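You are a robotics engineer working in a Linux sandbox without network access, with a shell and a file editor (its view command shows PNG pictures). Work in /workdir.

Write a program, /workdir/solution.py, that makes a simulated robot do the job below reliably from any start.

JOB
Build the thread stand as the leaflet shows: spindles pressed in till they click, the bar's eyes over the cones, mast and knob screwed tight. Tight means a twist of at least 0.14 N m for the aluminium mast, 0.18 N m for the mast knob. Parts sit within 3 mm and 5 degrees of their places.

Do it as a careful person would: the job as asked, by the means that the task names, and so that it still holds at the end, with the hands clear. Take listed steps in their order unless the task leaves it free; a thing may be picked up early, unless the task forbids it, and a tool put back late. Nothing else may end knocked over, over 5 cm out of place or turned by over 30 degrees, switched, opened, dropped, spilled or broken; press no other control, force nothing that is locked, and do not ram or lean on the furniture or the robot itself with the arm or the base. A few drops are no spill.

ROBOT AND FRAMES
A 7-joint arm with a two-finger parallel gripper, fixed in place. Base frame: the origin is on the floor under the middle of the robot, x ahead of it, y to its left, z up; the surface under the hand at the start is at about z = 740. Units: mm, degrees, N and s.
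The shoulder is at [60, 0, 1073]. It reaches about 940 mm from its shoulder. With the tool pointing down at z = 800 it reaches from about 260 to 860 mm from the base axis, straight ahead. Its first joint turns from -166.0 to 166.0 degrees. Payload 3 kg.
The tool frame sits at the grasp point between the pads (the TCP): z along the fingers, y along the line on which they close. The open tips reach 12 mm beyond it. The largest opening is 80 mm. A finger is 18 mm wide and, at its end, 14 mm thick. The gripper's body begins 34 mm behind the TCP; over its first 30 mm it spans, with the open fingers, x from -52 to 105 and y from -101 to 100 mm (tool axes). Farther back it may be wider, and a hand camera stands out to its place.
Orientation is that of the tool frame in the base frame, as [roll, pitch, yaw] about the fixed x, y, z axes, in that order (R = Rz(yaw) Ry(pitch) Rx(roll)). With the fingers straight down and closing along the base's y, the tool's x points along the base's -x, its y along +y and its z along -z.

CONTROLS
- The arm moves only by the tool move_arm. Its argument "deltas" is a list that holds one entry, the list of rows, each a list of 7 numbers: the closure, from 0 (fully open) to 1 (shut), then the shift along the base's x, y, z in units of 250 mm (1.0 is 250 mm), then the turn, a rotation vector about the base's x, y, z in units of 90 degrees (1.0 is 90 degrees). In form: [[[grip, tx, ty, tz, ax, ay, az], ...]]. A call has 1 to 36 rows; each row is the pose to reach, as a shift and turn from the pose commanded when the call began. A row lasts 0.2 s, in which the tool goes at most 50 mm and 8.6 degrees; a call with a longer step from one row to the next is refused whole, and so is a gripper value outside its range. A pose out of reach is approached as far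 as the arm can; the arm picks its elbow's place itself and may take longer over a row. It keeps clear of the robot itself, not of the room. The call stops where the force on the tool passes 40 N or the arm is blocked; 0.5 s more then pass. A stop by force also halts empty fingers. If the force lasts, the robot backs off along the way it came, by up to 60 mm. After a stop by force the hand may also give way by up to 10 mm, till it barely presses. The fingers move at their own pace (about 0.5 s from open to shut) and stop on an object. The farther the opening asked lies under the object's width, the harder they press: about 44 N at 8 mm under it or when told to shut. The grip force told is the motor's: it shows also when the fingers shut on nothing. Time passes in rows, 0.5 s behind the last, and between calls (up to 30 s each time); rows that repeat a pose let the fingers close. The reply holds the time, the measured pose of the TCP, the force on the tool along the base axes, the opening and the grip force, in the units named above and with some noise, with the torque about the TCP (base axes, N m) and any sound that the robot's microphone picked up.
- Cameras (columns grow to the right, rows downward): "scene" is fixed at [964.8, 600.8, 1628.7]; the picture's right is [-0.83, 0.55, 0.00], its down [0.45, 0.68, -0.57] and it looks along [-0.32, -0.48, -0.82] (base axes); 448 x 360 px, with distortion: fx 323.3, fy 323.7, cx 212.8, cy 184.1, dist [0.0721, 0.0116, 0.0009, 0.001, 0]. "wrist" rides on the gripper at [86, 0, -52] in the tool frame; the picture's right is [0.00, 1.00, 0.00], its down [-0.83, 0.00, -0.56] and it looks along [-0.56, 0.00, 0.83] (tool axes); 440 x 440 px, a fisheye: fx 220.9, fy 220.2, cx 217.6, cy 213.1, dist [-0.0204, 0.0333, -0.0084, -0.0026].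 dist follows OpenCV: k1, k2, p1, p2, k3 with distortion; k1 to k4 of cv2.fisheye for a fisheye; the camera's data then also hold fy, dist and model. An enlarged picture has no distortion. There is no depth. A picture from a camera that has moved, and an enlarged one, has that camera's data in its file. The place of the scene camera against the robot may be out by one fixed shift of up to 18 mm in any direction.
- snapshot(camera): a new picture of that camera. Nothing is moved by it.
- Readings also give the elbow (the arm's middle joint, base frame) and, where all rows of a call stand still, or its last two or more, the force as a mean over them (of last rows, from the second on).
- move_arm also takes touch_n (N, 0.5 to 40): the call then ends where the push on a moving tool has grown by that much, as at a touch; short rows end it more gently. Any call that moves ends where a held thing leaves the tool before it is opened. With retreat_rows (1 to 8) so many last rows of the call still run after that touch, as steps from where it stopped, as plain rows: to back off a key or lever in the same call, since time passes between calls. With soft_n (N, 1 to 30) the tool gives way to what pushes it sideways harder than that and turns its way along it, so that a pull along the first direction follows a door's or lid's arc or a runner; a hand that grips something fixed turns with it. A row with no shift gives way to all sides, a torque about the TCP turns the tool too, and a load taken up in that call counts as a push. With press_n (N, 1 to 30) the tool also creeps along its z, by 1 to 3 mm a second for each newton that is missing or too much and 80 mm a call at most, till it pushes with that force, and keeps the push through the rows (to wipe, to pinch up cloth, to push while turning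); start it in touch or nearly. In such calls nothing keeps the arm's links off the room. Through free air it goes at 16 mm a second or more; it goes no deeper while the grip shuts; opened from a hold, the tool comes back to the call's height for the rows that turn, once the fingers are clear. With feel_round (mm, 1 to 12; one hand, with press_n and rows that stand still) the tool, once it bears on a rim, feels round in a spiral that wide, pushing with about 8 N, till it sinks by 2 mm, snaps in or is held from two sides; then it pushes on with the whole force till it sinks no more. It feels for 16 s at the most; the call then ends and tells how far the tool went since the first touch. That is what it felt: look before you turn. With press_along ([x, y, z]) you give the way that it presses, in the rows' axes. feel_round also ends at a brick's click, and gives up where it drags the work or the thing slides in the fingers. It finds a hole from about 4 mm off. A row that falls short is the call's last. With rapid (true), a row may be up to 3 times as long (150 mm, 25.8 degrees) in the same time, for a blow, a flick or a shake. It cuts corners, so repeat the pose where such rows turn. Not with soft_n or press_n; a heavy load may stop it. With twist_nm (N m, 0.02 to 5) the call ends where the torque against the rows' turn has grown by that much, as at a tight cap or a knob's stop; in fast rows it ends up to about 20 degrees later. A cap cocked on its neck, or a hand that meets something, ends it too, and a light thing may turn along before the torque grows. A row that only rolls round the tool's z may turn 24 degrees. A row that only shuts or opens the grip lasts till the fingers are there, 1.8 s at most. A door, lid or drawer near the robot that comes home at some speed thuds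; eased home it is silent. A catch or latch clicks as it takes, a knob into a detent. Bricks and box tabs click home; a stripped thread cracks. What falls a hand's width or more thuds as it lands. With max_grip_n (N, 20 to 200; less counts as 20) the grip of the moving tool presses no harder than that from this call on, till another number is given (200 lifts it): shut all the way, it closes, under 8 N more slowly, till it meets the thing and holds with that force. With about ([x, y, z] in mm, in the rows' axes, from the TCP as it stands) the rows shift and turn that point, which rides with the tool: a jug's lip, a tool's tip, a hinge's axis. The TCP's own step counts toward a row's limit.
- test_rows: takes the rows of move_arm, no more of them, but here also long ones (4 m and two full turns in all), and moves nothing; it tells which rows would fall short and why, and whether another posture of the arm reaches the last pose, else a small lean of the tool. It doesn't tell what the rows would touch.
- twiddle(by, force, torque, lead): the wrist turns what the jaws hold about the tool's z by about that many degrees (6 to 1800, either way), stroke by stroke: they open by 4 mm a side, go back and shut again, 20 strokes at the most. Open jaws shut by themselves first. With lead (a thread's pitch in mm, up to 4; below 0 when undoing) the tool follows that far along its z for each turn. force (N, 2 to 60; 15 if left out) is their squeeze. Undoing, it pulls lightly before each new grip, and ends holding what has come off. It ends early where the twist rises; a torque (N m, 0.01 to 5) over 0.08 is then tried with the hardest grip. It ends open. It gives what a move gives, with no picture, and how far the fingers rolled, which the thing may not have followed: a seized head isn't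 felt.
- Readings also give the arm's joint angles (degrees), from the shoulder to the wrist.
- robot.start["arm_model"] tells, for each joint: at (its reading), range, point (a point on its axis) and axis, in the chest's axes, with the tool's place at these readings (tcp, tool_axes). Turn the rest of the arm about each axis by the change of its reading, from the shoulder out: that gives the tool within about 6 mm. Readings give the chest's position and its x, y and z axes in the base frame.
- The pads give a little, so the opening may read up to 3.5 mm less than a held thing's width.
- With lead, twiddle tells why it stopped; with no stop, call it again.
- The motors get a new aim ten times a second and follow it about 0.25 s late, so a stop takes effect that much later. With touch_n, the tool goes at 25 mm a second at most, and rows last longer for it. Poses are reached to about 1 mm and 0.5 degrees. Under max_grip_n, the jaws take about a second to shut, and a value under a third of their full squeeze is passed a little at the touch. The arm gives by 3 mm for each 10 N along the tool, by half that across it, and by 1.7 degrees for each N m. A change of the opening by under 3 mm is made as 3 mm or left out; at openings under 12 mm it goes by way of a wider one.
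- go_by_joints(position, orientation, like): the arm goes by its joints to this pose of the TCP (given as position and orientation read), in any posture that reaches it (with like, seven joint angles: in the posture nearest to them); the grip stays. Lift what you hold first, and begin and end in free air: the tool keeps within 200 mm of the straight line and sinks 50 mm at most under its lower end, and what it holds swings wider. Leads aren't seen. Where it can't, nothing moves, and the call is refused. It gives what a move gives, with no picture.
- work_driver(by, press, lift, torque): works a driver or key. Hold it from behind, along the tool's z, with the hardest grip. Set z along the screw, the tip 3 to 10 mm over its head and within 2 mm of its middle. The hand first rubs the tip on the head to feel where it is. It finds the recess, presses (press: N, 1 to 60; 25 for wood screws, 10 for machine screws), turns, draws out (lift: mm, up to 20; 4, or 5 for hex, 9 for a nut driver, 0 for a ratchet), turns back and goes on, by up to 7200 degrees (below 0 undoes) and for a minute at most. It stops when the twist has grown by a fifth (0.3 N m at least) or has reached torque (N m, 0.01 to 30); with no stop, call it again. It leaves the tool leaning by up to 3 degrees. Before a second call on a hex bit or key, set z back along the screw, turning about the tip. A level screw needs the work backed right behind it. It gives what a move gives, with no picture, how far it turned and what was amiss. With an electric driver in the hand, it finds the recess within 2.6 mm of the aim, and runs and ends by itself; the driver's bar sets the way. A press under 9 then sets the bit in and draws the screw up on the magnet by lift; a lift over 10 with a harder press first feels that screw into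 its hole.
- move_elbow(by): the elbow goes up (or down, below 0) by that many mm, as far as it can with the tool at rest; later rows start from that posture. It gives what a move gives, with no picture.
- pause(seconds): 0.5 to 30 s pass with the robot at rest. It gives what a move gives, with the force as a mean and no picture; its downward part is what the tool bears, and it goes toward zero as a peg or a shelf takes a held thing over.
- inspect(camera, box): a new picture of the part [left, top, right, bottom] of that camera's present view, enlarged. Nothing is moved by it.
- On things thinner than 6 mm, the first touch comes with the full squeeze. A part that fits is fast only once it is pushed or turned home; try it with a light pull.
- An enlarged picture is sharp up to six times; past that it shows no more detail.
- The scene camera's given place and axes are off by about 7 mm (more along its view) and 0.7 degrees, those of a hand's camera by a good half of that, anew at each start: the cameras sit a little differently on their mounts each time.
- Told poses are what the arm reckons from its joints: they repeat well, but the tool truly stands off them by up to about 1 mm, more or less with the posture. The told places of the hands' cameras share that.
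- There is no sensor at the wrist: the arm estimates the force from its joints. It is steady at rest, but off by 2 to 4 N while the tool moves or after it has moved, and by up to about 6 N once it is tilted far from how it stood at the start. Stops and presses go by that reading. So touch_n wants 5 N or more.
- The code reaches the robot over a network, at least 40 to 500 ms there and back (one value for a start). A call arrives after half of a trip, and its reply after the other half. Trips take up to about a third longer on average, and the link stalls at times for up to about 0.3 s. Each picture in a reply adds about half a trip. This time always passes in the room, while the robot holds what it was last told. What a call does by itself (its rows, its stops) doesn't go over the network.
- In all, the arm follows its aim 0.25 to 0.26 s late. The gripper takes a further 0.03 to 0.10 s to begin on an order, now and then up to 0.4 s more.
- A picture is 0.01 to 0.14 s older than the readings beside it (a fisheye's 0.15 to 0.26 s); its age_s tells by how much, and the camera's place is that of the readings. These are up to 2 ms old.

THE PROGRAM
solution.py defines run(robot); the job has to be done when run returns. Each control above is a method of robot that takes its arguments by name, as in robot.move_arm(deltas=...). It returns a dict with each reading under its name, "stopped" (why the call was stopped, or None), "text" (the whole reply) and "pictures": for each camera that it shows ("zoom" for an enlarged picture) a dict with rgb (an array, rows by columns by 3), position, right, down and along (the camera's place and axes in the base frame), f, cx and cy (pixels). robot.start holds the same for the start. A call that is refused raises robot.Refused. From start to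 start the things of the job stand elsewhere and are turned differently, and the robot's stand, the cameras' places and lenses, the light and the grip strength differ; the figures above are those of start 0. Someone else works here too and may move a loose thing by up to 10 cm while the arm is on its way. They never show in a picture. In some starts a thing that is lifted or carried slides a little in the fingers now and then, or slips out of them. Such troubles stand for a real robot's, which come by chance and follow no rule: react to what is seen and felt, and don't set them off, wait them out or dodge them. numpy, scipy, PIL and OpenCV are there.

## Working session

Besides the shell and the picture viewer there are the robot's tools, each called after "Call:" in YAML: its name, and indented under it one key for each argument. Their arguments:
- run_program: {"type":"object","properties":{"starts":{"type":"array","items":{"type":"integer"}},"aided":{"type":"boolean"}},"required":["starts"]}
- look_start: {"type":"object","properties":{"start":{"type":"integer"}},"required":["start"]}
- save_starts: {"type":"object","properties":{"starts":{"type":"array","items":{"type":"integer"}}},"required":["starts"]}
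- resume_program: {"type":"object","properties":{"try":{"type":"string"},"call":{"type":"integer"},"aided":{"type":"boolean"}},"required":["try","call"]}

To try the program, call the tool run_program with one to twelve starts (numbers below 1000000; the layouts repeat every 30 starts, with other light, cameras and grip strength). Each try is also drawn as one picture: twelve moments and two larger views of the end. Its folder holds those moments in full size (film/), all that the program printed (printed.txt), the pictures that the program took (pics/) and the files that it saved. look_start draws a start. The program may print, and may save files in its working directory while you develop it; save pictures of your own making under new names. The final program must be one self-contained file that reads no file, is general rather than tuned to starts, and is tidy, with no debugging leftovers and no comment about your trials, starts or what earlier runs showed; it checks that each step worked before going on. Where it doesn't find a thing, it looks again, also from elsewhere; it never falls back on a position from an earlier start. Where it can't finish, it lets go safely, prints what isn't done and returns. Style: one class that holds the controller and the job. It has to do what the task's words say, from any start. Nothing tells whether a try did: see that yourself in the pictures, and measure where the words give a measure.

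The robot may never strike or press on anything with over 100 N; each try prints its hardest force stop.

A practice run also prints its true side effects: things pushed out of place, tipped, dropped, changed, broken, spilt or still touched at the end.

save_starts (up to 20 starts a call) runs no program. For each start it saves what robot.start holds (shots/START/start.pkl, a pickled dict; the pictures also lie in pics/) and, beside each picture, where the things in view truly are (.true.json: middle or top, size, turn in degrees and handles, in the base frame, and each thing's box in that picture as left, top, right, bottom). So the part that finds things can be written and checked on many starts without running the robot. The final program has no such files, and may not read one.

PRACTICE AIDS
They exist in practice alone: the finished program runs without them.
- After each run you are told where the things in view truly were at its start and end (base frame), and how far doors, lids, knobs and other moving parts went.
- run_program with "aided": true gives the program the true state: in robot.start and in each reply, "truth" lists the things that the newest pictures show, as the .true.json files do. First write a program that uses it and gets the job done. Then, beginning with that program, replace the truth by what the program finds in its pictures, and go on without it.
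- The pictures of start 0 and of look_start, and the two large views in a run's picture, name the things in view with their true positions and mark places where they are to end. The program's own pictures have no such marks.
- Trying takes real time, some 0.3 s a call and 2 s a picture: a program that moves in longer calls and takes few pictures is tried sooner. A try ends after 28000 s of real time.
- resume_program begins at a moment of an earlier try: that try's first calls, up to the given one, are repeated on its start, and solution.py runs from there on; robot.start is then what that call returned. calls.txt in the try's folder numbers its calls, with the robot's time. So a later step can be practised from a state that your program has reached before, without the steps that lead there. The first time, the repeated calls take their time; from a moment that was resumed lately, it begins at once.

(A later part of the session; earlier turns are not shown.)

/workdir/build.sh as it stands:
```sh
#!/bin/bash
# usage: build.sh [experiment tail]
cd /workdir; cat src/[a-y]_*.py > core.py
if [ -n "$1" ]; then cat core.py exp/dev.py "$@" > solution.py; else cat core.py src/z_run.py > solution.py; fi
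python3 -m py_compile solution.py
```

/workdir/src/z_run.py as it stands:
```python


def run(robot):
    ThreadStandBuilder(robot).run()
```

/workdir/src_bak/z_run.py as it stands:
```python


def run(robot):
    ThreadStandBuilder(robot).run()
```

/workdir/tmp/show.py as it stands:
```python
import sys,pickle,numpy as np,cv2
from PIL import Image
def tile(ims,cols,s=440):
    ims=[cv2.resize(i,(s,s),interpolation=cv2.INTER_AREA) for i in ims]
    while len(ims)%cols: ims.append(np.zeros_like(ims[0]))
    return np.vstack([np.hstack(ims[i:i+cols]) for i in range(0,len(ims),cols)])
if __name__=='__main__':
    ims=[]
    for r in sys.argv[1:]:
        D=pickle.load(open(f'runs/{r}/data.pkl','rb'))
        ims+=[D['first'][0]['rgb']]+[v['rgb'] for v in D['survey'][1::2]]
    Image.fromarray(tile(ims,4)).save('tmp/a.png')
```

```bash
cd /workdir; cat exp/job.py exp/drop.py exp/x.py; cat tmp/sum.sh
```

```text
class Job(Dev):
    true = {}
    raw = []
    saved = []
    def call(self, control, **a):
        r = super().call(control, **a)
        if 'truth' in r and r.get('pictures'):
            self.raw = r['truth']
        if 'position' not in r and self.verbose:
            print(f'  #{self.n} {control}')
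        return r
    def err(self, name):
        if name not in self.things: return 'unknown'
        c = self.centre(name); k = kind_of(name)
        cands = [t for t in self.raw if kind_of(NAMES.get(t['name'], '?')) == k and (k != 'cone' or NAMES[t['name']] == name)]
        s = f'at {c} tilt {angle_between(self.things[name][:3, 2], UP):.1f} yaw {bearing_of(self.things[name][:3, 0]):.1f}'
        if not cands: return s
        t = min(cands, key=lambda t: np.linalg.norm(c - t['centre']))
        return s + f" err {c - t['centre']} true yaw {t['yaw']}"
    def say(self, *a):
        print(f"[{self.reading['clock']:.0f}s cpu {time.process_time():.0f}]", *a)
    def refine(self, name, views):
        ok = super().refine(name, views)
        self.say('refine', name, ok, [round(float(self.score(name, self.things[name][None], [v])[0]), 2) for v in views], self.err(name))
        self.keep('refine', name, views)
        return ok
    def keep(self, what, name, views):
        self.saved.append(dict(what=what, name=name, n=self.n, things=dict(self.things), error=self.camera_error.copy(), truth=self.raw, held=self.held, in_hand=self.in_hand, tool=self.tool, joints=self.joints, built=list(self.built), picked=self.picked and tuple(self.picked), misses=self.misses,
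                               views=[{k: (v if k != 'maps' else {}) for k, v in view.items()} for view in views]))
    def close_up(self, *a, **k):
        self.last = super().close_up(*a, **k)
        self.recent = self.recent[-3:] + [self.last]
        return self.last
    recent = []
    def check_hold(self):
        before = self.in_hand.copy(); self.recent = []
        try:
            super().check_hold()
        finally:
            d = self.in_hand @ np.linalg.inv(before)
            self.things[self.held] = self.tool @ self.in_hand
            self.say('check_hold', self.held, 'shift', d[:3, 3], 'turn', turn_vector(d[:3, :3]), 'score', round(float(self.score(self.held, self.things[self.held][None], [self.last], 0.3)[0]), 2), self.err(self.held))
            self.keep('hold', self.held, self.recent); self.saved[-1]['before'] = before; self.recent = []
    def held_pose(self, name, views, swings):
        where, sc = super().held_pose(name, views, swings)
        a = where @ np.linalg.inv(self.picked.in_hand)
        print('       seen %.2f' % sc, len(views[0]), len(swings), a[:3, 3], turn_vector(a[:3, :3]))
        return where, sc
    def search(self, name, views):
        where, sc = super().search(name, views)
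        self.say('search', name, round(float(sc), 2), None if where is None else (apply(where, [self.middle(name)])[0], where[:3, 2]))
        return where, sc
    def survey(self):
        super().survey()
        for n in self.things: self.say('survey', n, self.err(n) if n not in ('leaflet',) else self.things[n][:3, 3])
        self.keep('survey', None, self.overviews)
    def calibrate(self):
        super().calibrate()
        self.say('calibrated', self.camera_error, self.err('foot'))
        self.keep('calibrated', None, [])
    def take(self, name, tool, in_hand, views=()):
        g = np.linalg.inv(in_hand)
        self.say('take', name, 'point', g[:3, 3], 'tilt', round(float(angle_between(g[:3, 2], -UP)), 1), 'tool', tool[:3, 3], 'lean', self.split(tool))
        super().take(name, tool, in_hand, views)
    def mount(self, name):
        self.say('MOUNT', name)
        super().mount(name)
    def make_ready(self, name):
        self.say('make_ready', name)
        super().make_ready(name)
    def lower(self, name, goal):
        self.say('lower', name, goal[:3, 3], self.split(goal), 'foot', self.err('foot'))
        super().lower(name, goal)
    def off_seat(self, name):
        r = super().off_seat(name)
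        self.say('off_seat', name, r)
        return r
    def last_turn(self, name):
        r = super().last_turn(name)
        self.say('last_turn', name, r)
        return r
    def put_down(self, tool):
        self.say('put_down', self.held, (tool @ self.in_hand)[:3, 3])
        super().put_down(tool)


def logged(job, *a):
    import contextlib
    with open('full.txt', 'w', buffering=1) as f, contextlib.redirect_stdout(f):
        try:
            job.run(*a)
        except Exception:
            import traceback; traceback.print_exc(file=f)
        finally:
            import resource; job.say('END', resource.getrusage(0).ru_maxrss // 1024, 'MB')
            pickle.dump(dict(saved=job.saved, start={k: v for k, v in job.robot.start.items()}), open('log.pkl', 'wb'))
    lines = [l.strip()[:70] for l in open('full.txt') if l.startswith(('Setback', 'Not done', 'The thread', 'Traceback', 'RESULT')) or 'Error' in l]
    out = []
    for l in lines:
        if 'left the tool' in l or 'stopped on the way: stopped in row' in l: l = 'stop on way' + l[42:]
        if l not in out[-3:] and 'injected' not in l: out.append(l)
    print(' | '.join(out).replace('Setback: ', '')[-900:])


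def run(robot):
    logged(Job(robot))


class Dropper(Job):
    """Lets each part fall once on its way to the seat."""
    due = False
    def __init__(self, robot, parts=SEATS):
        super().__init__(robot)
        self.to_drop = set(parts); self.rng = np.random.default_rng()
    def bring(self, name):
        self.due = name in self.to_drop; self.to_drop.discard(name)
        return super().bring(name)
    def follow(self, rows):
        if not (self.due and self.held and len(rows) > 3):
            return super().follow(rows)
        self.due = False
        k = int(self.rng.integers(1, len(rows) - 1))
        if k > 12: self.run_rows(rows[:k - 10], max_grip_n=200)
        chunk = rows[k - 10 if k > 12 else 0:k + 2]
        cl = np.full(len(chunk), 1.0); cl[-2:] = max(0, 1 - (self.opening + 30) / 80)
        d = np.c_[cl, (chunk - self.aim)[:, :3, 3] / 250, turn_vector(chunk[:, :3, :3] @ self.aim[:3, :3].T) / 90]
        self.call('move_arm', deltas=[d.tolist()]); self.aim = chunk[-1]
        self.set_opening(0); self.call('pause', seconds=3)
        k = kind_of(self.held)
        self.say('DROPPED', self.held, 'from', rows[len(rows) and min(len(rows) - 1, 0) or 0, :3, 3] * 0 + self.tool[:3, 3], [(t['centre'], t['yaw']) for t in self.truth() if kind_of(NAMES.get(t['name'], '?')) == k])
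        raise Setback('injected')
    def run(self):
        needs = {'first holder': 'first spindle', 'second holder': 'second spindle', 'red cone': 'first holder', 'blue cone': 'second holder', 'bar': 'mast', 'knob': 'bar'}
        if self.attempt(self.prepare):
            for name in SEATS:
                self.attempt(self.make_ready, name, tries=2)
            for name in SEATS:
                if name in needs and needs[name] not in self.built: continue
                if self.attempt(self.mount, name):
                    self.built.append(name); self.move_built()
                else:
                    print('RESULT failed', name)
                    if self.held: self.attempt(self.put_aside, tries=1)
            self.attempt(self.finish, tries=2)
        print('RESULT missing', [name for name in SEATS if name not in self.built])


def run(robot):
    logged(Dropper(robot))

class Trial(Dropper):
    skip = False
    def press_home(self, name):
        self.skip = name == 'second spindle'
        super().press_home(name)
    def push_down(self):
        if self.skip and self.held:
            self.skip = False
            return self.slide(self.tool)
        super().push_down()

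def run(robot):
    logged(Trial(robot, ['first holder', 'second holder', 'bar', 'knob']))
#!/bin/bash
# summary of a run's log
for d in "$@"; do echo "== $d"; grep -E "DROPPED|RESULT|search|Setback|MOUNT|check_hold|take |put_down|off_seat|False|Not done|is built|END|calibrated|Error" $(ls $d/full.txt 2>/dev/null || echo $d/printed.txt) | sed -e 's/np.float64//g; s/array//g; s/  */ /g; s/ cpu / c/' | cut -c1-${W:-170}; done
```

```bash
cd /workdir; ./build.sh; wc -l solution.py; awk 'length>130' solution.py | wc -l
```

```text
1889 solution.py
3
```

Call:
run_program:
  starts: [96,106]

```text
start 96: the program ran to its end; ended at 1186 s after 423 calls; force stops 0; side effects: none; picture: runs/041_start96/film.png
truly, at the start (base frame, mm): oblong iron foot middle [509.0, 565.0, 757.0], turned 57.0 degrees; cone holder middle [699.0, 266.0, 762.0], turned 168.0 degrees; red thread cone middle [600.0, 307.0, 792.0], turned -40.0 degrees; cone holder middle [672.0, 370.0, 764.0], turned -27.0 degrees; blue thread cone middle [507.0, 409.0, 762.0], turned -94.0 degrees; thread guide bar middle [363.0, 790.0, 760.0], turned 135.0 degrees; wooden spindle middle [332.0, 694.0, 800.0], turned 135.0 degrees; wooden spindle middle [289.0, 736.0, 800.0], turned 135.0 degrees; aluminium mast middle [238.0, 787.0, 844.0], turned 135.0 degrees; mast knob middle [283.0, 642.0, 748.0], turned 67.0 degrees; thread stand leaflet middle [292.0, 428.0, 873.0], turned 139.0 degrees
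truly, at the end (base frame, mm): oblong iron foot middle [509.0, 565.0, 757.0], turned 57.0 degrees; cone holder middle [477.0, 516.0, 786.0], turned 88.0 degrees; red thread cone middle [477.0, 517.0, 825.0], turned 96.0 degrees; cone holder middle [540.0, 614.0, 786.0], turned -42.0 degrees; blue thread cone middle [540.0, 614.0, 825.0], turned 117.0 degrees; thread guide bar middle [509.0, 565.0, 941.0], turned 60.0 degrees; wooden spindle middle [477.0, 517.0, 809.0], turned 116.0 degrees; aluminium mast middle [509.0, 565.0, 858.0], turned 114.0 degrees; mast knob middle [509.0, 565.0, 953.0], turned 71.0 degrees; thread stand leaflet middle [292.0, 428.0, 873.0], turned 139.0 degrees
The thread stand is built.

start 106: the program ran to its end; ended at 960 s after 354 calls; force stops 0; side effects: none; picture: runs/041_start106/film.png
truly, at the start (base frame, mm): oblong iron foot middle [526.0, 582.0, 757.0], turned 63.0 degrees; cone holder middle [751.0, 353.0, 764.0], turned 125.0 degrees; red thread cone middle [748.0, 234.0, 800.0], turned -57.0 degrees; cone holder middle [696.0, 429.0, 762.0], turned -52.0 degrees; blue thread cone middle [642.0, 290.0, 800.0], turned -35.0 degrees; thread guide bar middle [398.0, 752.0, 760.0], turned 136.0 degrees; wooden spindle middle [367.0, 656.0, 800.0], turned 136.0 degrees; wooden spindle middle [324.0, 698.0, 800.0], turned 136.0 degrees; aluminium mast middle [273.0, 748.0, 844.0], turned 136.0 degrees; mast knob middle [273.0, 650.0, 748.0], turned -54.0 degrees; thread stand leaflet middle [378.0, 311.0, 873.0], turned 132.0 degrees
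truly, at the end (base frame, mm): oblong iron foot middle [526.0, 582.0, 757.0], turned 63.0 degrees; cone holder middle [500.0, 530.0, 786.0], turned 15.0 degrees; red thread cone middle [500.0, 531.0, 825.0], turned 55.0 degrees; cone holder middle [553.0, 634.0, 786.0], turned -84.0 degrees; blue thread cone middle [553.0, 635.0, 825.0], turned -8.0 degrees; thread guide bar middle [526.0, 583.0, 941.0], turned 64.0 degrees; wooden spindle middle [500.0, 531.0, 809.0], turned 118.0 degrees; aluminium mast middle [526.0, 582.0, 858.0], turned 115.0 degrees; mast knob middle [526.0, 582.0, 953.0], turned -85.0 degrees; thread stand leaflet middle [378.0, 311.0, 873.0], turned 132.0 degrees
Setback: the red cone has been moved.
The thread stand is built.
```

View /workdir/runs/041_start96/film.png

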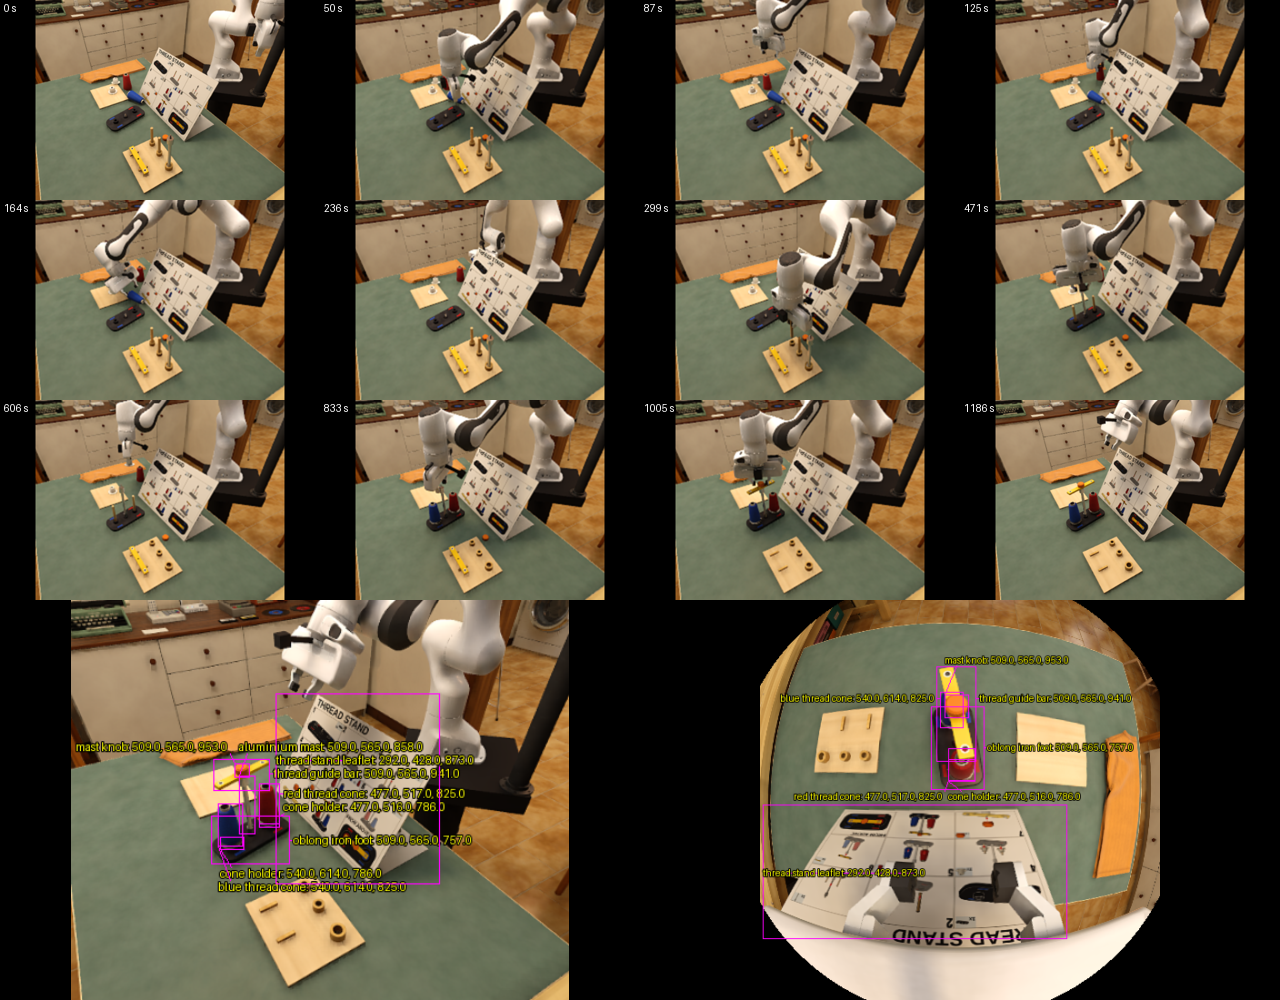

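```bash
cd /workdir; cp solution.py tmp/solution_041.py; rm -rf src_bak; cp -r src src_bak; cat runs/041_start96/printed.txt; tail -40 runs/041_start96/calls.txt | cut -c1-200
```

```text
The thread stand is built.
384 961.2 s inspect
385 963.9 s move_arm
386 966.2 s move_arm
387 1004.8 s twiddle
388 1045.1 s twiddle
389 1092.2 s twiddle
390 1093.4 s move_arm
391 1095.9 s move_arm
392 1098.2 s move_arm
393 1098.5 s inspect
394 1102.6 s move_arm
395 1105.8 s move_arm
396 1106.0 s inspect
397 1108.5 s move_arm
398 1112.7 s move_arm
399 1114.1 s go_by_joints
400 1116.0 s move_arm
401 1118.8 s move_arm
402 1120.2 s move_arm
403 1145.0 s twiddle
404 1146.2 s move_arm
405 1147.5 s move_arm
406 1148.8 s move_arm
407 1150.2 s move_arm
408 1151.6 s move_arm
409 1152.8 s move_arm
410 1154.2 s move_arm
411 1156.7 s move_arm
412 1159.0 s move_arm
413 1159.3 s inspect
414 1164.6 s move_arm
415 1164.8 s inspect
416 1168.5 s move_arm
417 1168.7 s inspect
418 1172.4 s move_arm
419 1175.2 s move_arm
420 1175.4 s inspect
421 1181.2 s move_arm
422 1185.8 s move_arm
423 1186.0 s inspect
```

```bash
cd /workdir; for d in runs/03[0-9]_* runs/040_*; do f=$d/full.txt; [ -f $f ] || f=$d/printed.txt; echo "== $d $(grep -E 'calibrated' $f | sed -E 's/.*yaw (-?[0-9.]+) err.*true yaw (.*)/foot \1 true \2/')"; grep -E "off_seat bar|refine bar True \[[0-9.]+, [0-9.]+\] at \[[^]]* 94[01]|last_turn knob|MOUNT knob" $f | sed -e 's/np.float64//g; s/  */ /g' | cut -c1-150; done | head -150
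```

```text
== runs/030_start14 
[796s cpu 0] MOUNT knob
[824s cpu 4] refine bar True [0.62, 0.63] at [568.46 550.5 940.76] tilt 0.0 yaw -176.4 err [-0.54 0.5 -0.24] true yaw -176.0
[824s cpu 4] off_seat bar ((0.6439167915951479), (0.00011459665254114654), (15.012314635477892))
[848s cpu 5] refine bar True [0.65, 0.72] at [567.88 550.08 940.87] tilt 0.0 yaw 167.2 err [-1.12 0.08 -0.13] true yaw 167.0
[848s cpu 5] off_seat bar ((0.2810654714131904), (0.00011459665254114654), (-1.3557406202000806))
[931s cpu 8] refine bar True [0.67, 0.64] at [567.86 549.94 940.86] tilt 0.0 yaw 167.0 err [-1.14 -0.06 -0.14] true yaw 167.0
[931s cpu 8] off_seat bar ((0.4097938884781442), (0.00011459665254114654), (-1.5986331282535673))
== runs/031_start10 foot 15.0 true 15.0
[815s cpu 87] refine bar True [0.76, 0.7] at [708.04 -14.02 941.23] tilt 0.0 yaw 15.0 err [ 0.04 -0.02 0.23] true yaw 15.0
[815s cpu 87] off_seat bar ((0.7065896316519606), (0.00011459665254114654), (0.07525731223873322))
[815s cpu 87] MOUNT knob
[987s cpu 92] refine bar True [0.6, 0.7] at [707.84 -13.87 941.27] tilt 0.0 yaw 15.1 err [-0.16 0.13 0.27] true yaw 15.0
[987s cpu 92] off_seat bar ((0.5047952416463551), (0.00011459665254114654), (0.11667907975868275))
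[1048s cpu 95] refine bar True [0.68, 0.77] at [708.11 -13.8 941.19] tilt 0.0 yaw 15.2 err [0.11 0.2 0.19] true yaw 15.0
[1048s cpu 95] off_seat bar ((0.24035671149691576), (0.00011459665254114654), (0.2664073537301732))
== runs/031_start11 foot 179.6 true 180.0
[670s cpu 45] refine bar True [0.74, 0.82] at [494.17 446.46 940.5 ] tilt 0.0 yaw 179.1 err [ 0.17 -0.54 -0.5 ] true yaw 179.0
[670s cpu 45] off_seat bar ((0.8400738487016647), (0.00011459665254114654), (-0.26711187520093915))
[670s cpu 45] MOUNT knob
[871s cpu 51] refine bar True [0.67, 0.68] at [493.33 446.52 940.6 ] tilt 0.0 yaw 179.1 err [ 0.33 -0.48 -0.4 ] true yaw 179.0
[871s cpu 51] off_seat bar ((0.7374546125193326), (0.00011459665254114654), (-0.2980819503507348))
[947s cpu 54] refine bar True [0.69, 0.68] at [493.35 446.08 940.82] tilt 0.0 yaw 179.1 err [ 0.35 0.08 -0.18] true yaw 179.0
[947s cpu 54] off_seat bar ((0.2583329475846164), (0.00011459665254114654), (-0.31513672639052004))
== runs/031_start16 foot 62.9 true 63.0
[710s cpu 59] refine bar True [0.77, 0.79] at [525.33 582.81 940.6 ] tilt 0.0 yaw 63.1 err [-0.67 -0.19 -0.4 ] true yaw 63.0
[710s cpu 59] off_seat bar ((0.7519947905249057), (0.00011459347208369784), (0.2628922281683259))
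[710s cpu 59] MOUNT knob
[906s cpu 64] refine bar True [0.74, 0.76] at [526.1 582.03 940.84] tilt 0.0 yaw 63.3 err [ 0.1 0.03 -0.16] true yaw 63.0
[906s cpu 64] off_seat bar ((0.8547244358622248), (0.00011459347208369784), (0.39462851930694853))
[1008s cpu 67] refine bar True [0.67, 0.76] at [524.88 582.49 941.06] tilt 0.0 yaw 58.3 err [-0.12 -0.51 0.06] true yaw 58.0
[1008s cpu 67] off_seat bar ((0.7086686327892924), (0.00011459665254114654), (-4.5233916272006525))
== runs/031_start18 foot -12.1 true -12.0
[687s cpu 48] refine bar True [0.69, 0.72] at [543.9 395.86 941.1 ] tilt 0.0 yaw -12.4 err [-0.1 -0.14 0.1 ] true yaw 168.0
[687s cpu 48] off_seat bar ((0.2708397276894594), (0.00011459665254114654), (-0.40238348268880486))
[687s cpu 48] MOUNT knob
[886s cpu 54] refine bar True [0.66, 0.56] at [543.73 395.99 940.79] tilt 0.0 yaw -12.4 err [-0.27 -1.01 -0.21] true yaw 168.0
[886s cpu 54] off_seat bar ((0.35969893504515094), (0.00011459347208369784), (-0.48554636583050126))
[989s cpu 58] refine bar True [0.58, 0.68] at [543.57 396.17 940.91] tilt 0.0 yaw -12.6 err [-0.43 -0.83 -0.09] true yaw 167.0
[989s cpu 58] off_seat bar ((0.5233964375724005), (0.00011459665254114654), (-0.6465419754364774))
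== runs/031_start4 foot 146.3 true 146.0
[650s cpu 68] refine bar True [0.76, 0.58] at [637.87 538.29 941.19] tilt 0.0 yaw 146.4 err [-1.13 1.29 0.19] true yaw 146.0
[650s cpu 68] off_seat bar ((0.6536630043314212), (0.00011459665254114654), (0.24078337337512323))
[650s cpu 68] MOUNT knob
[830s cpu 83] MOUNT knob
[842s cpu 93] MOUNT knob
[885s cpu 103] refine bar True [0.73, 0.58] at [637.55 538.86 941.51] tilt 0.0 yaw 146.4 err [-0.45 0.86 0.51] true yaw 146.0
[885s cpu 103] off_seat bar ((0.7933958018956431), (0.00011459347208369784), (0.2918600602506416))
[959s cpu 106] refine bar True [0.59, 0.76] at [637.35 538.97 941.55] tilt 0.0 yaw 146.4 err [-0.65 0.97 0.55] true yaw 146.0
[959s cpu 106] off_seat bar ((0.8609418790689181), (0.00011459347208369784), (0.2834277309155482))
== runs/031_start9 foot -57.2 true -57.0
[588s cpu 53] refine bar True [0.75, 0.75] at [644.12 47.51 940.84] tilt 0.0 yaw -57.3 err [-0.88 -0.49 -0.16] true yaw 123.0
[588s cpu 53] off_seat bar ((0.6129219114676302), (0.00011459665254114654), (-0.11560606454095534))
[588s cpu 53] MOUNT knob
[765s cpu 58] refine bar True [0.77, 0.71] at [644.07 47.3 940.83] tilt 0.0 yaw -57.9 err [ 0.07 -0.7 -0.17] true yaw 122.0
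[765s cpu 58] off_seat bar ((0.3334347710000861), (0.00011459665254114654), (-0.6765735704150586))
[855s cpu 61] refine bar True [0.71, 0.75] at [644.18 47.41 940.89] tilt 0.0 yaw -58.1 err [-0.82 -0.59 -0.11] true yaw 122.0
[855s cpu 61] off_seat bar ((0.376419906674859), (0.00011459665254114654), (-0.8182865759475817))
== runs/032_start35 foot 167.4 true 167.0
== runs/032_start40 foot 15.0 true 15.0
== runs/032_start45 foot 133.9 true 134.0
== runs/032_start49 foot 176.6 true 177.0
== runs/033_start31 foot -22.1 true -22.0
[912s cpu 82] refine bar True [0.72, 0.81] at [600.75 522.34 940.66] tilt 0.0 yaw -21.6 err [-0.25 0.34 -0.34] true yaw 158.0
[912s cpu 82] off_seat bar ((0.7829725932897396), (0.00011459665254114654), (0.4141131211696063))
[912s cpu 82] MOUNT knob
[1087s cpu 87] refine bar True [0.66, 0.75] at [600.26 521.59 940.89] tilt 0.0 yaw -21.8 err [ 0.26 -0.41 -0.11] true yaw 158.0
[1087s cpu 87] off_seat bar ((0.5312838202414093), (0.00011459665254114654), (0.4065534225892833))
[1151s cpu 87] last_turn knob 0.37949990501252884
[1169s cpu 90] refine bar True [0.59, 0.72] at [599.99 521.88 940.83] tilt 0.0 yaw -21.8 err [-0.01 -0.12 -0.17] true yaw 158.0
[1169s cpu 90] off_seat bar ((0.5476507577097087), (0.00011459665254114654), (0.322756886951737))
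== runs/033_start37 foot -125.2 true -125.0
[657s cpu 52] refine bar True [0.67, 0.57] at [541.65 426.77 941.05] tilt 0.0 yaw -125.0 err [-0.35 0.77 0.05] true yaw -125.0
[657s cpu 52] off_seat bar ((0.3942351148354922), (0.00011459665254114654), (0.26968552122478684))
[657s cpu 52] MOUNT knob
[847s cpu 58] refine bar True [0.54, 0.65] at [541.59 426.35 940.84] tilt 0.0 yaw -124.7 err [-0.41 0.35 -0.16] true yaw -125.0
[847s cpu 58] off_seat bar ((0.3463619856893385), (0.00011459347208369784), (0.5368113279665181))
[916s cpu 58] last_turn knob 0.41017530999306856
[936s cpu 61] refine bar True [0.67, 0.6] at [541.89 426.27 941.33] tilt 0.0 yaw -124.7 err [-0.11 0.27 0.33] true yaw -125.0
[936s cpu 61] off_seat bar ((0.7009586311272218), (0.00011459665254114654), (0.5358739651416329))
== runs/033_start38 foot -1.5 true -1.0
[824s cpu 67] refine bar True [0.81, 0.74] at [697. -59.84 941.3 ] tilt 0.0 yaw -1.4 err [1. 0.16 0.3 ] true yaw -1.0
[824s cpu 67] off_seat bar ((0.7090607943892903), (0.00011459665254114654), (-0.0002728933754241325))
[824s cpu 67] MOUNT knob
[1017s cpu 73] refine bar True [0.7, 0.68] at [696.73 -60.25 941.61] tilt 0.0 yaw -1.3 err [ 0.73 -0.25 0.61] true yaw -1.0
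[1017s cpu 73] off_seat bar ((0.8621166128988864), (0.00011459665254114654), (0.19769482188222298))
[1070s cpu 73] last_turn knob 0.48999999999999994
[1093s cpu 76] refine bar True [0.61, 0.61] at [696.65 -60.02 941.48] tilt 0.0 yaw -1.3 err [ 0.65 -0.02 0.48] true yaw -1.0
[1093s cpu 76] off_seat bar ((0.7113057007382627), (0.00011459347208369784), (0.16562526666010058))
== runs/033_start42 foot 92.8 true 93.0
[574s cpu 48] refine bar True [0.79, 0.79] at [445.65 492.76 941.12] tilt 0.0 yaw 93.1 err [-0.35 -0.24 0.12] true yaw 93.0
[574s cpu 48] off_seat bar ((0.5433540318659412), (0.00011459347208369784), (0.17037739920932893))
[574s cpu 48] MOUNT knob
[596s cpu 52] MOUNT knob
[788s cpu 58] refine bar True [0.76, 0.66] at [445.68 492.9 941. ] tilt 0.0 yaw 93.4 err [-0.32 -0.1 0. ] true yaw 93.0
[788s cpu 58] off_seat bar ((0.3824540417393411), (0.00011459665254114654), (0.4132130568038548))
[841s cpu 58] last_turn knob 0.6
[858s cpu 61] refine bar True [0.66, 0.76] at [445.56 492.5 941.05] tilt 0.0 yaw 93.1 err [-0.44 0.5 0.05] true yaw 93.0
[858s cpu 61] off_seat bar ((0.8053533593833406), (0.00011459665254114654), (0.15441728554915812))
== runs/033_start44 foot 168.6 true 169.0
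[675s cpu 51] refine bar True [0.75, 0.84] at [569.58 552.51 941.34] tilt 0.0 yaw 167.6 err [-0.42 1.51 0.34] true yaw 167.0
[675s cpu 51] off_seat bar ((0.8032056269147801), (0.00011459665254114654), (0.3356695637108231))
[675s cpu 51] MOUNT knob
[871s cpu 56] refine bar True [0.71, 0.76] at [569.97 552.33 941.2 ] tilt 0.0 yaw -175.2 err [-0.03 1.33 0.2 ] true yaw -175.0
[871s cpu 56] off_seat bar ((0.6418709706842123), (0.00011459665254114654), (17.19058057491455))
[903s cpu 58] refine bar True [0.76, 0.74] at [569.56 552.4 940.97] tilt 0.0 yaw 167.7 err [-0.44 1.4 -0.03] true yaw 168.0
[903s cpu 58] off_seat bar ((0.3736440666833218), (0.00011459665254114654), (0.0862694556296475))
[989s cpu 58] last_turn knob 0.360215323351314
[1010s cpu 61] refine bar True [0.65, 0.71] at [569.67 552.48 941.55] tilt 0.0 yaw 167.6 err [-0.33 1.48 0.55] true yaw 167.0
[1010s cpu 61] off_seat bar ((0.7340205386032148), (0.00011459665254114654), (-0.04621965022067798))
== runs/033_start46 foot 62.9 true 63.0
[665s cpu 87] refine bar True [0.69, 0.71] at [526.29 581.74 940.82] tilt 0.0 yaw 62.9 err [ 0.29 -0.26 -0.18] true yaw 63.0
[665s cpu 87] off_seat bar ((0.20853180857785694), (0.00011459665254114654), (0.06077191594202702))
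[665s cpu 87] MOUNT knob
[850s cpu 92] refine bar True [0.63, 0.59] at [526.42 581.87 941.57] tilt 0.0 yaw 63.2 err [ 0.42 -0.13 0.57] true yaw 63.0
[850s cpu 92] off_seat bar ((1.0404991540122408), (0.00011459665254114654), (0.3076899051411175))
[889s cpu 93] last_turn knob 0.39993461589696117
[906s cpu 96] refine bar True [0.65, 0.59] at [526.45 581.91 941.49] tilt 0.0 yaw 63.0 err [ 0.45 -0.09 0.49] true yaw 63.0
[906s cpu 96] off_seat bar ((1.024115572026764), (0.00011459665254114654), (0.06032883933094979))
== runs/034_start44 
== runs/035_start44 
== runs/036_start44 
== runs/037_start44 
== runs/038_start44 
== runs/039_start44 
== runs/040_start61 foot -22.2 true -22.0
[911s cpu 97] refine bar True [0.66, 0.78] at [600.31 521.25 941.2 ] tilt 0.0 yaw -21.8 err [-0.69 0.25 0.2 ] true yaw 158.0
[911s cpu 97] off_seat bar ((0.36177236062641754), (0.00011459347208369784), (0.32402434725933915))
[911s cpu 97] MOUNT knob
[946s cpu 101] MOUNT knob
[1144s cpu 109] refine bar True [0.72, 0.64] at [600.45 521.32 941.37] tilt 0.0 yaw -22.7 err [0.45 0.32 0.37] true yaw 157.0
[1144s cpu 109] off_seat bar ((0.5839801223937893), (0.00011459665254114654), (-0.571253710619942))
[1197s cpu 110] last_turn knob 0.3100756119660026
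[1216s cpu 113] refine bar True [0.71, 0.69] at [600.08 520.98 941.04] tilt 0.0 yaw -22.8 err [ 0.08 -0.02 0.04] true yaw 157.0
[1216s cpu 113] off_seat bar ((0.5907787499367064), (0.00011459665254114654), (-0.6436495783237035))
== runs/040_start63 foot 27.6 true 28.0
== runs/040_start66 foot 56.6 true 57.0
[1014s cpu 153] refine bar True [0.81, 0.83] at [507.87 566.61 941.28] tilt 0.0 yaw 56.5 err [-1.13 0.61 0.28] true yaw 56.0
[1014s cpu 153] off_seat bar ((0.42181816890308826), (0.00011459665254114654), (-0.12381044173642408))
[1014s cpu 153] MOUNT knob
[1054s cpu 157] MOUNT knob
[1068s cpu 160] MOUNT knob
[1070s cpu 160] MOUNT knob
[1071s cpu 160] MOUNT knob
[1072s cpu 160] MOUNT knob
[1081s cpu 161] off_seat bar ((1.125912109601532), (0.00011459665254114654), (-7.501610819989438))
== runs/040_start72 foot 92.7 true 93.0
[766s cpu 86] refine bar True [0.77, 0.79] at [446.13 493.32 941.12] tilt 0.0 yaw 92.7 err [-0.87 0.32 0.12] true yaw 93.0
[766s cpu 86] off_seat bar ((0.6512627973292565), (0.00011459665254114654), (0.07215871668901741))
[766s cpu 86] MOUNT knob
```

```bash
cd /workdir; ls runs/041_start96/pics | tail -24; cat runs/041_start96/pics/$(ls runs/041_start96/pics | grep json | tail -1); cat tmp/off.py; ls runs/041_start96; grep -n "" runs/041_start96/calls.txt | sed -n 345,384p
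```

```text
414_zoom.json
414_zoom.png
418_zoom.json
418_zoom.png
424_zoom.json
424_zoom.png
431_zoom.json
431_zoom.png
432_zoom.json
432_zoom.png
443_zoom.json
443_zoom.png
446_zoom.json
446_zoom.png
464_zoom.json
464_zoom.png
466_zoom.json
466_zoom.png
468_zoom.json
468_zoom.png
471_zoom.json
471_zoom.png
474_zoom.json
474_zoom.png
{"position": [429.7, 475.4, 1189.6], "right": [0.7448, -0.6674, -0.003], "down": [-0.6674, -0.7448, 0.0033], "along": [-0.0045, -0.0004, -1.0], "f": 242.8, "cx": 222.3, "cy": 273.5, "age_s": 0.224}import pickle,sys,glob,numpy as np,cv2,time
sys.path.insert(0,'/workdir'); sys.path.insert(0,'/workdir/tmp')
from core import *
import core
from show import tile
from PIL import Image
np.set_printoptions(precision=2, suppress=True, linewidth=190)
NAMES={'oblong iron foot':'foot','red thread cone':'red cone','blue thread cone':'blue cone','thread guide bar':'bar','aluminium mast':'mast','mast knob':'knob','thread stand leaflet':'leaflet','mast board':'rack','cone board':'tray','wooden spindle':'spindle','cone holder':'holder'}
STARTS=[1,3,4,6,7,8,9,10,12,15,18,19]
def truths(tr):
    out={}
    for t in tr:
        n=NAMES.get(t['name'])
        if not n: continue
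        c=np.array(t['centre'])
        if n in('spindle','holder'):
            if any(k.endswith(n) and np.linalg.norm(np.array(v['centre'])-c)<8 for k,v in out.items()): continue
            n=('second ' if 'first '+n in out else 'first ')+n
        out[n]=t
    return out
def tpose(n,t):
    R=yawed(float(t['yaw'])); return pose(np.array(t['centre'])-R@[0,96.5 if n=='leaflet' else 0,t['size'][2]/2],R)
class R:
    pass
def load(s):
    D=pickle.load(open(glob.glob(f'/workdir/runs/01[01]_start{s}/data.pkl')[0],'rb'))
    r=R(); r.start=dict(D['start'],pictures={}); b=ThreadStandBuilder(r); b.lenses=D['lenses']
    D['T']=truths(D['truth'])
    return b,D
def draw(b,view,items,scale=2):
    im=cv2.resize(view['rgb'],None,fx=scale,fy=scale,interpolation=cv2.INTER_CUBIC); im=np.clip(im*(110/np.median(im)),0,255).astype(np.uint8)
    for n,P in items:
        pts,d,shown=(p[0] for p in b.outline(n,P[None],view)); px,_=b.project(view,pts); ok=b.open_pixels(view,n)[b.pixel_index(view,px)]&shown
        for i in np.flatnonzero(ok):
            c=tuple(int(round(v*16)) for v in (px[i]+.5)*scale-.5); cv2.circle(im,c,20 if i<len(d) else 28,(255,0,255) if i<len(d) else (0,255,255),-1,cv2.LINE_AA,4)
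    return im
def loadlog(run):
    b,S=loadlog0(run)
    for e in S:
        for v in e['views']: v.setdefault('load',None if not e['held'] else apply(e['in_hand'],b.skin_of(e['held'])))
    return b,S
def loadlog0(run):
    D=pickle.load(open(glob.glob(f'/workdir/runs/{run}*/log.pkl')[0],'rb'))
    r=R(); r.start=dict(D['start']); b=ThreadStandBuilder(r)
    return b,D['saved']
def restore(b,e):
    b.things=dict(e['things']); b.camera_error=e['error'].copy(); b.held=e['held']; b.in_hand=e['in_hand']; b.built=list(e['built']); b.floor=TABLE; b.calibrated=True
    b.reading=dict(b.reading); b.reading['position']=e['tool'][:3,3]; b.reading['orientation']=Rotation.from_matrix(e['tool'][:3,:3]).as_euler('xyz',degrees=True); b.reading['joint angles']=e['joints']
    if e['views']: b.reading['gripper_width']=e['views'][-1]['opening']
calls.txt
film
film.png
pics
printed.txt
solution.py
345:345 883.7 s move_arm
346:346 884.7 s move_elbow
347:347 886.5 s go_by_joints
348:348 886.7 s inspect
349:349 887.6 s inspect
350:350 888.0 s inspect
351:351 891.7 s move_arm
352:352 892.0 s inspect
353:353 892.4 s inspect
354:354 896.9 s move_arm
355:355 897.1 s inspect
356:356 898.0 s inspect
357:357 898.4 s inspect
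358:358 902.2 s move_arm
359:359 905.9 s move_arm
360:360 907.1 s move_arm
361:361 909.5 s move_arm
362:362 911.7 s move_arm
363:363 912.0 s inspect
364:364 917.3 s move_arm
365:365 917.5 s inspect
366:366 922.0 s move_arm
367:367 922.3 s inspect
368:368 926.2 s move_arm
369:369 929.0 s move_arm
370:370 929.2 s inspect
371:371 932.3 s move_arm
372:372 936.0 s move_arm
373:373 939.3 s move_arm
374:374 940.7 s move_elbow
375:375 942.1 s go_by_joints
376:376 942.3 s inspect
377:377 946.3 s move_arm
378:378 949.1 s move_arm
379:379 950.4 s move_arm
380:380 953.4 s move_arm
381:381 956.8 s move_arm
382:382 960.0 s move_arm
383:383 960.3 s inspect
384:384 961.2 s inspect
```

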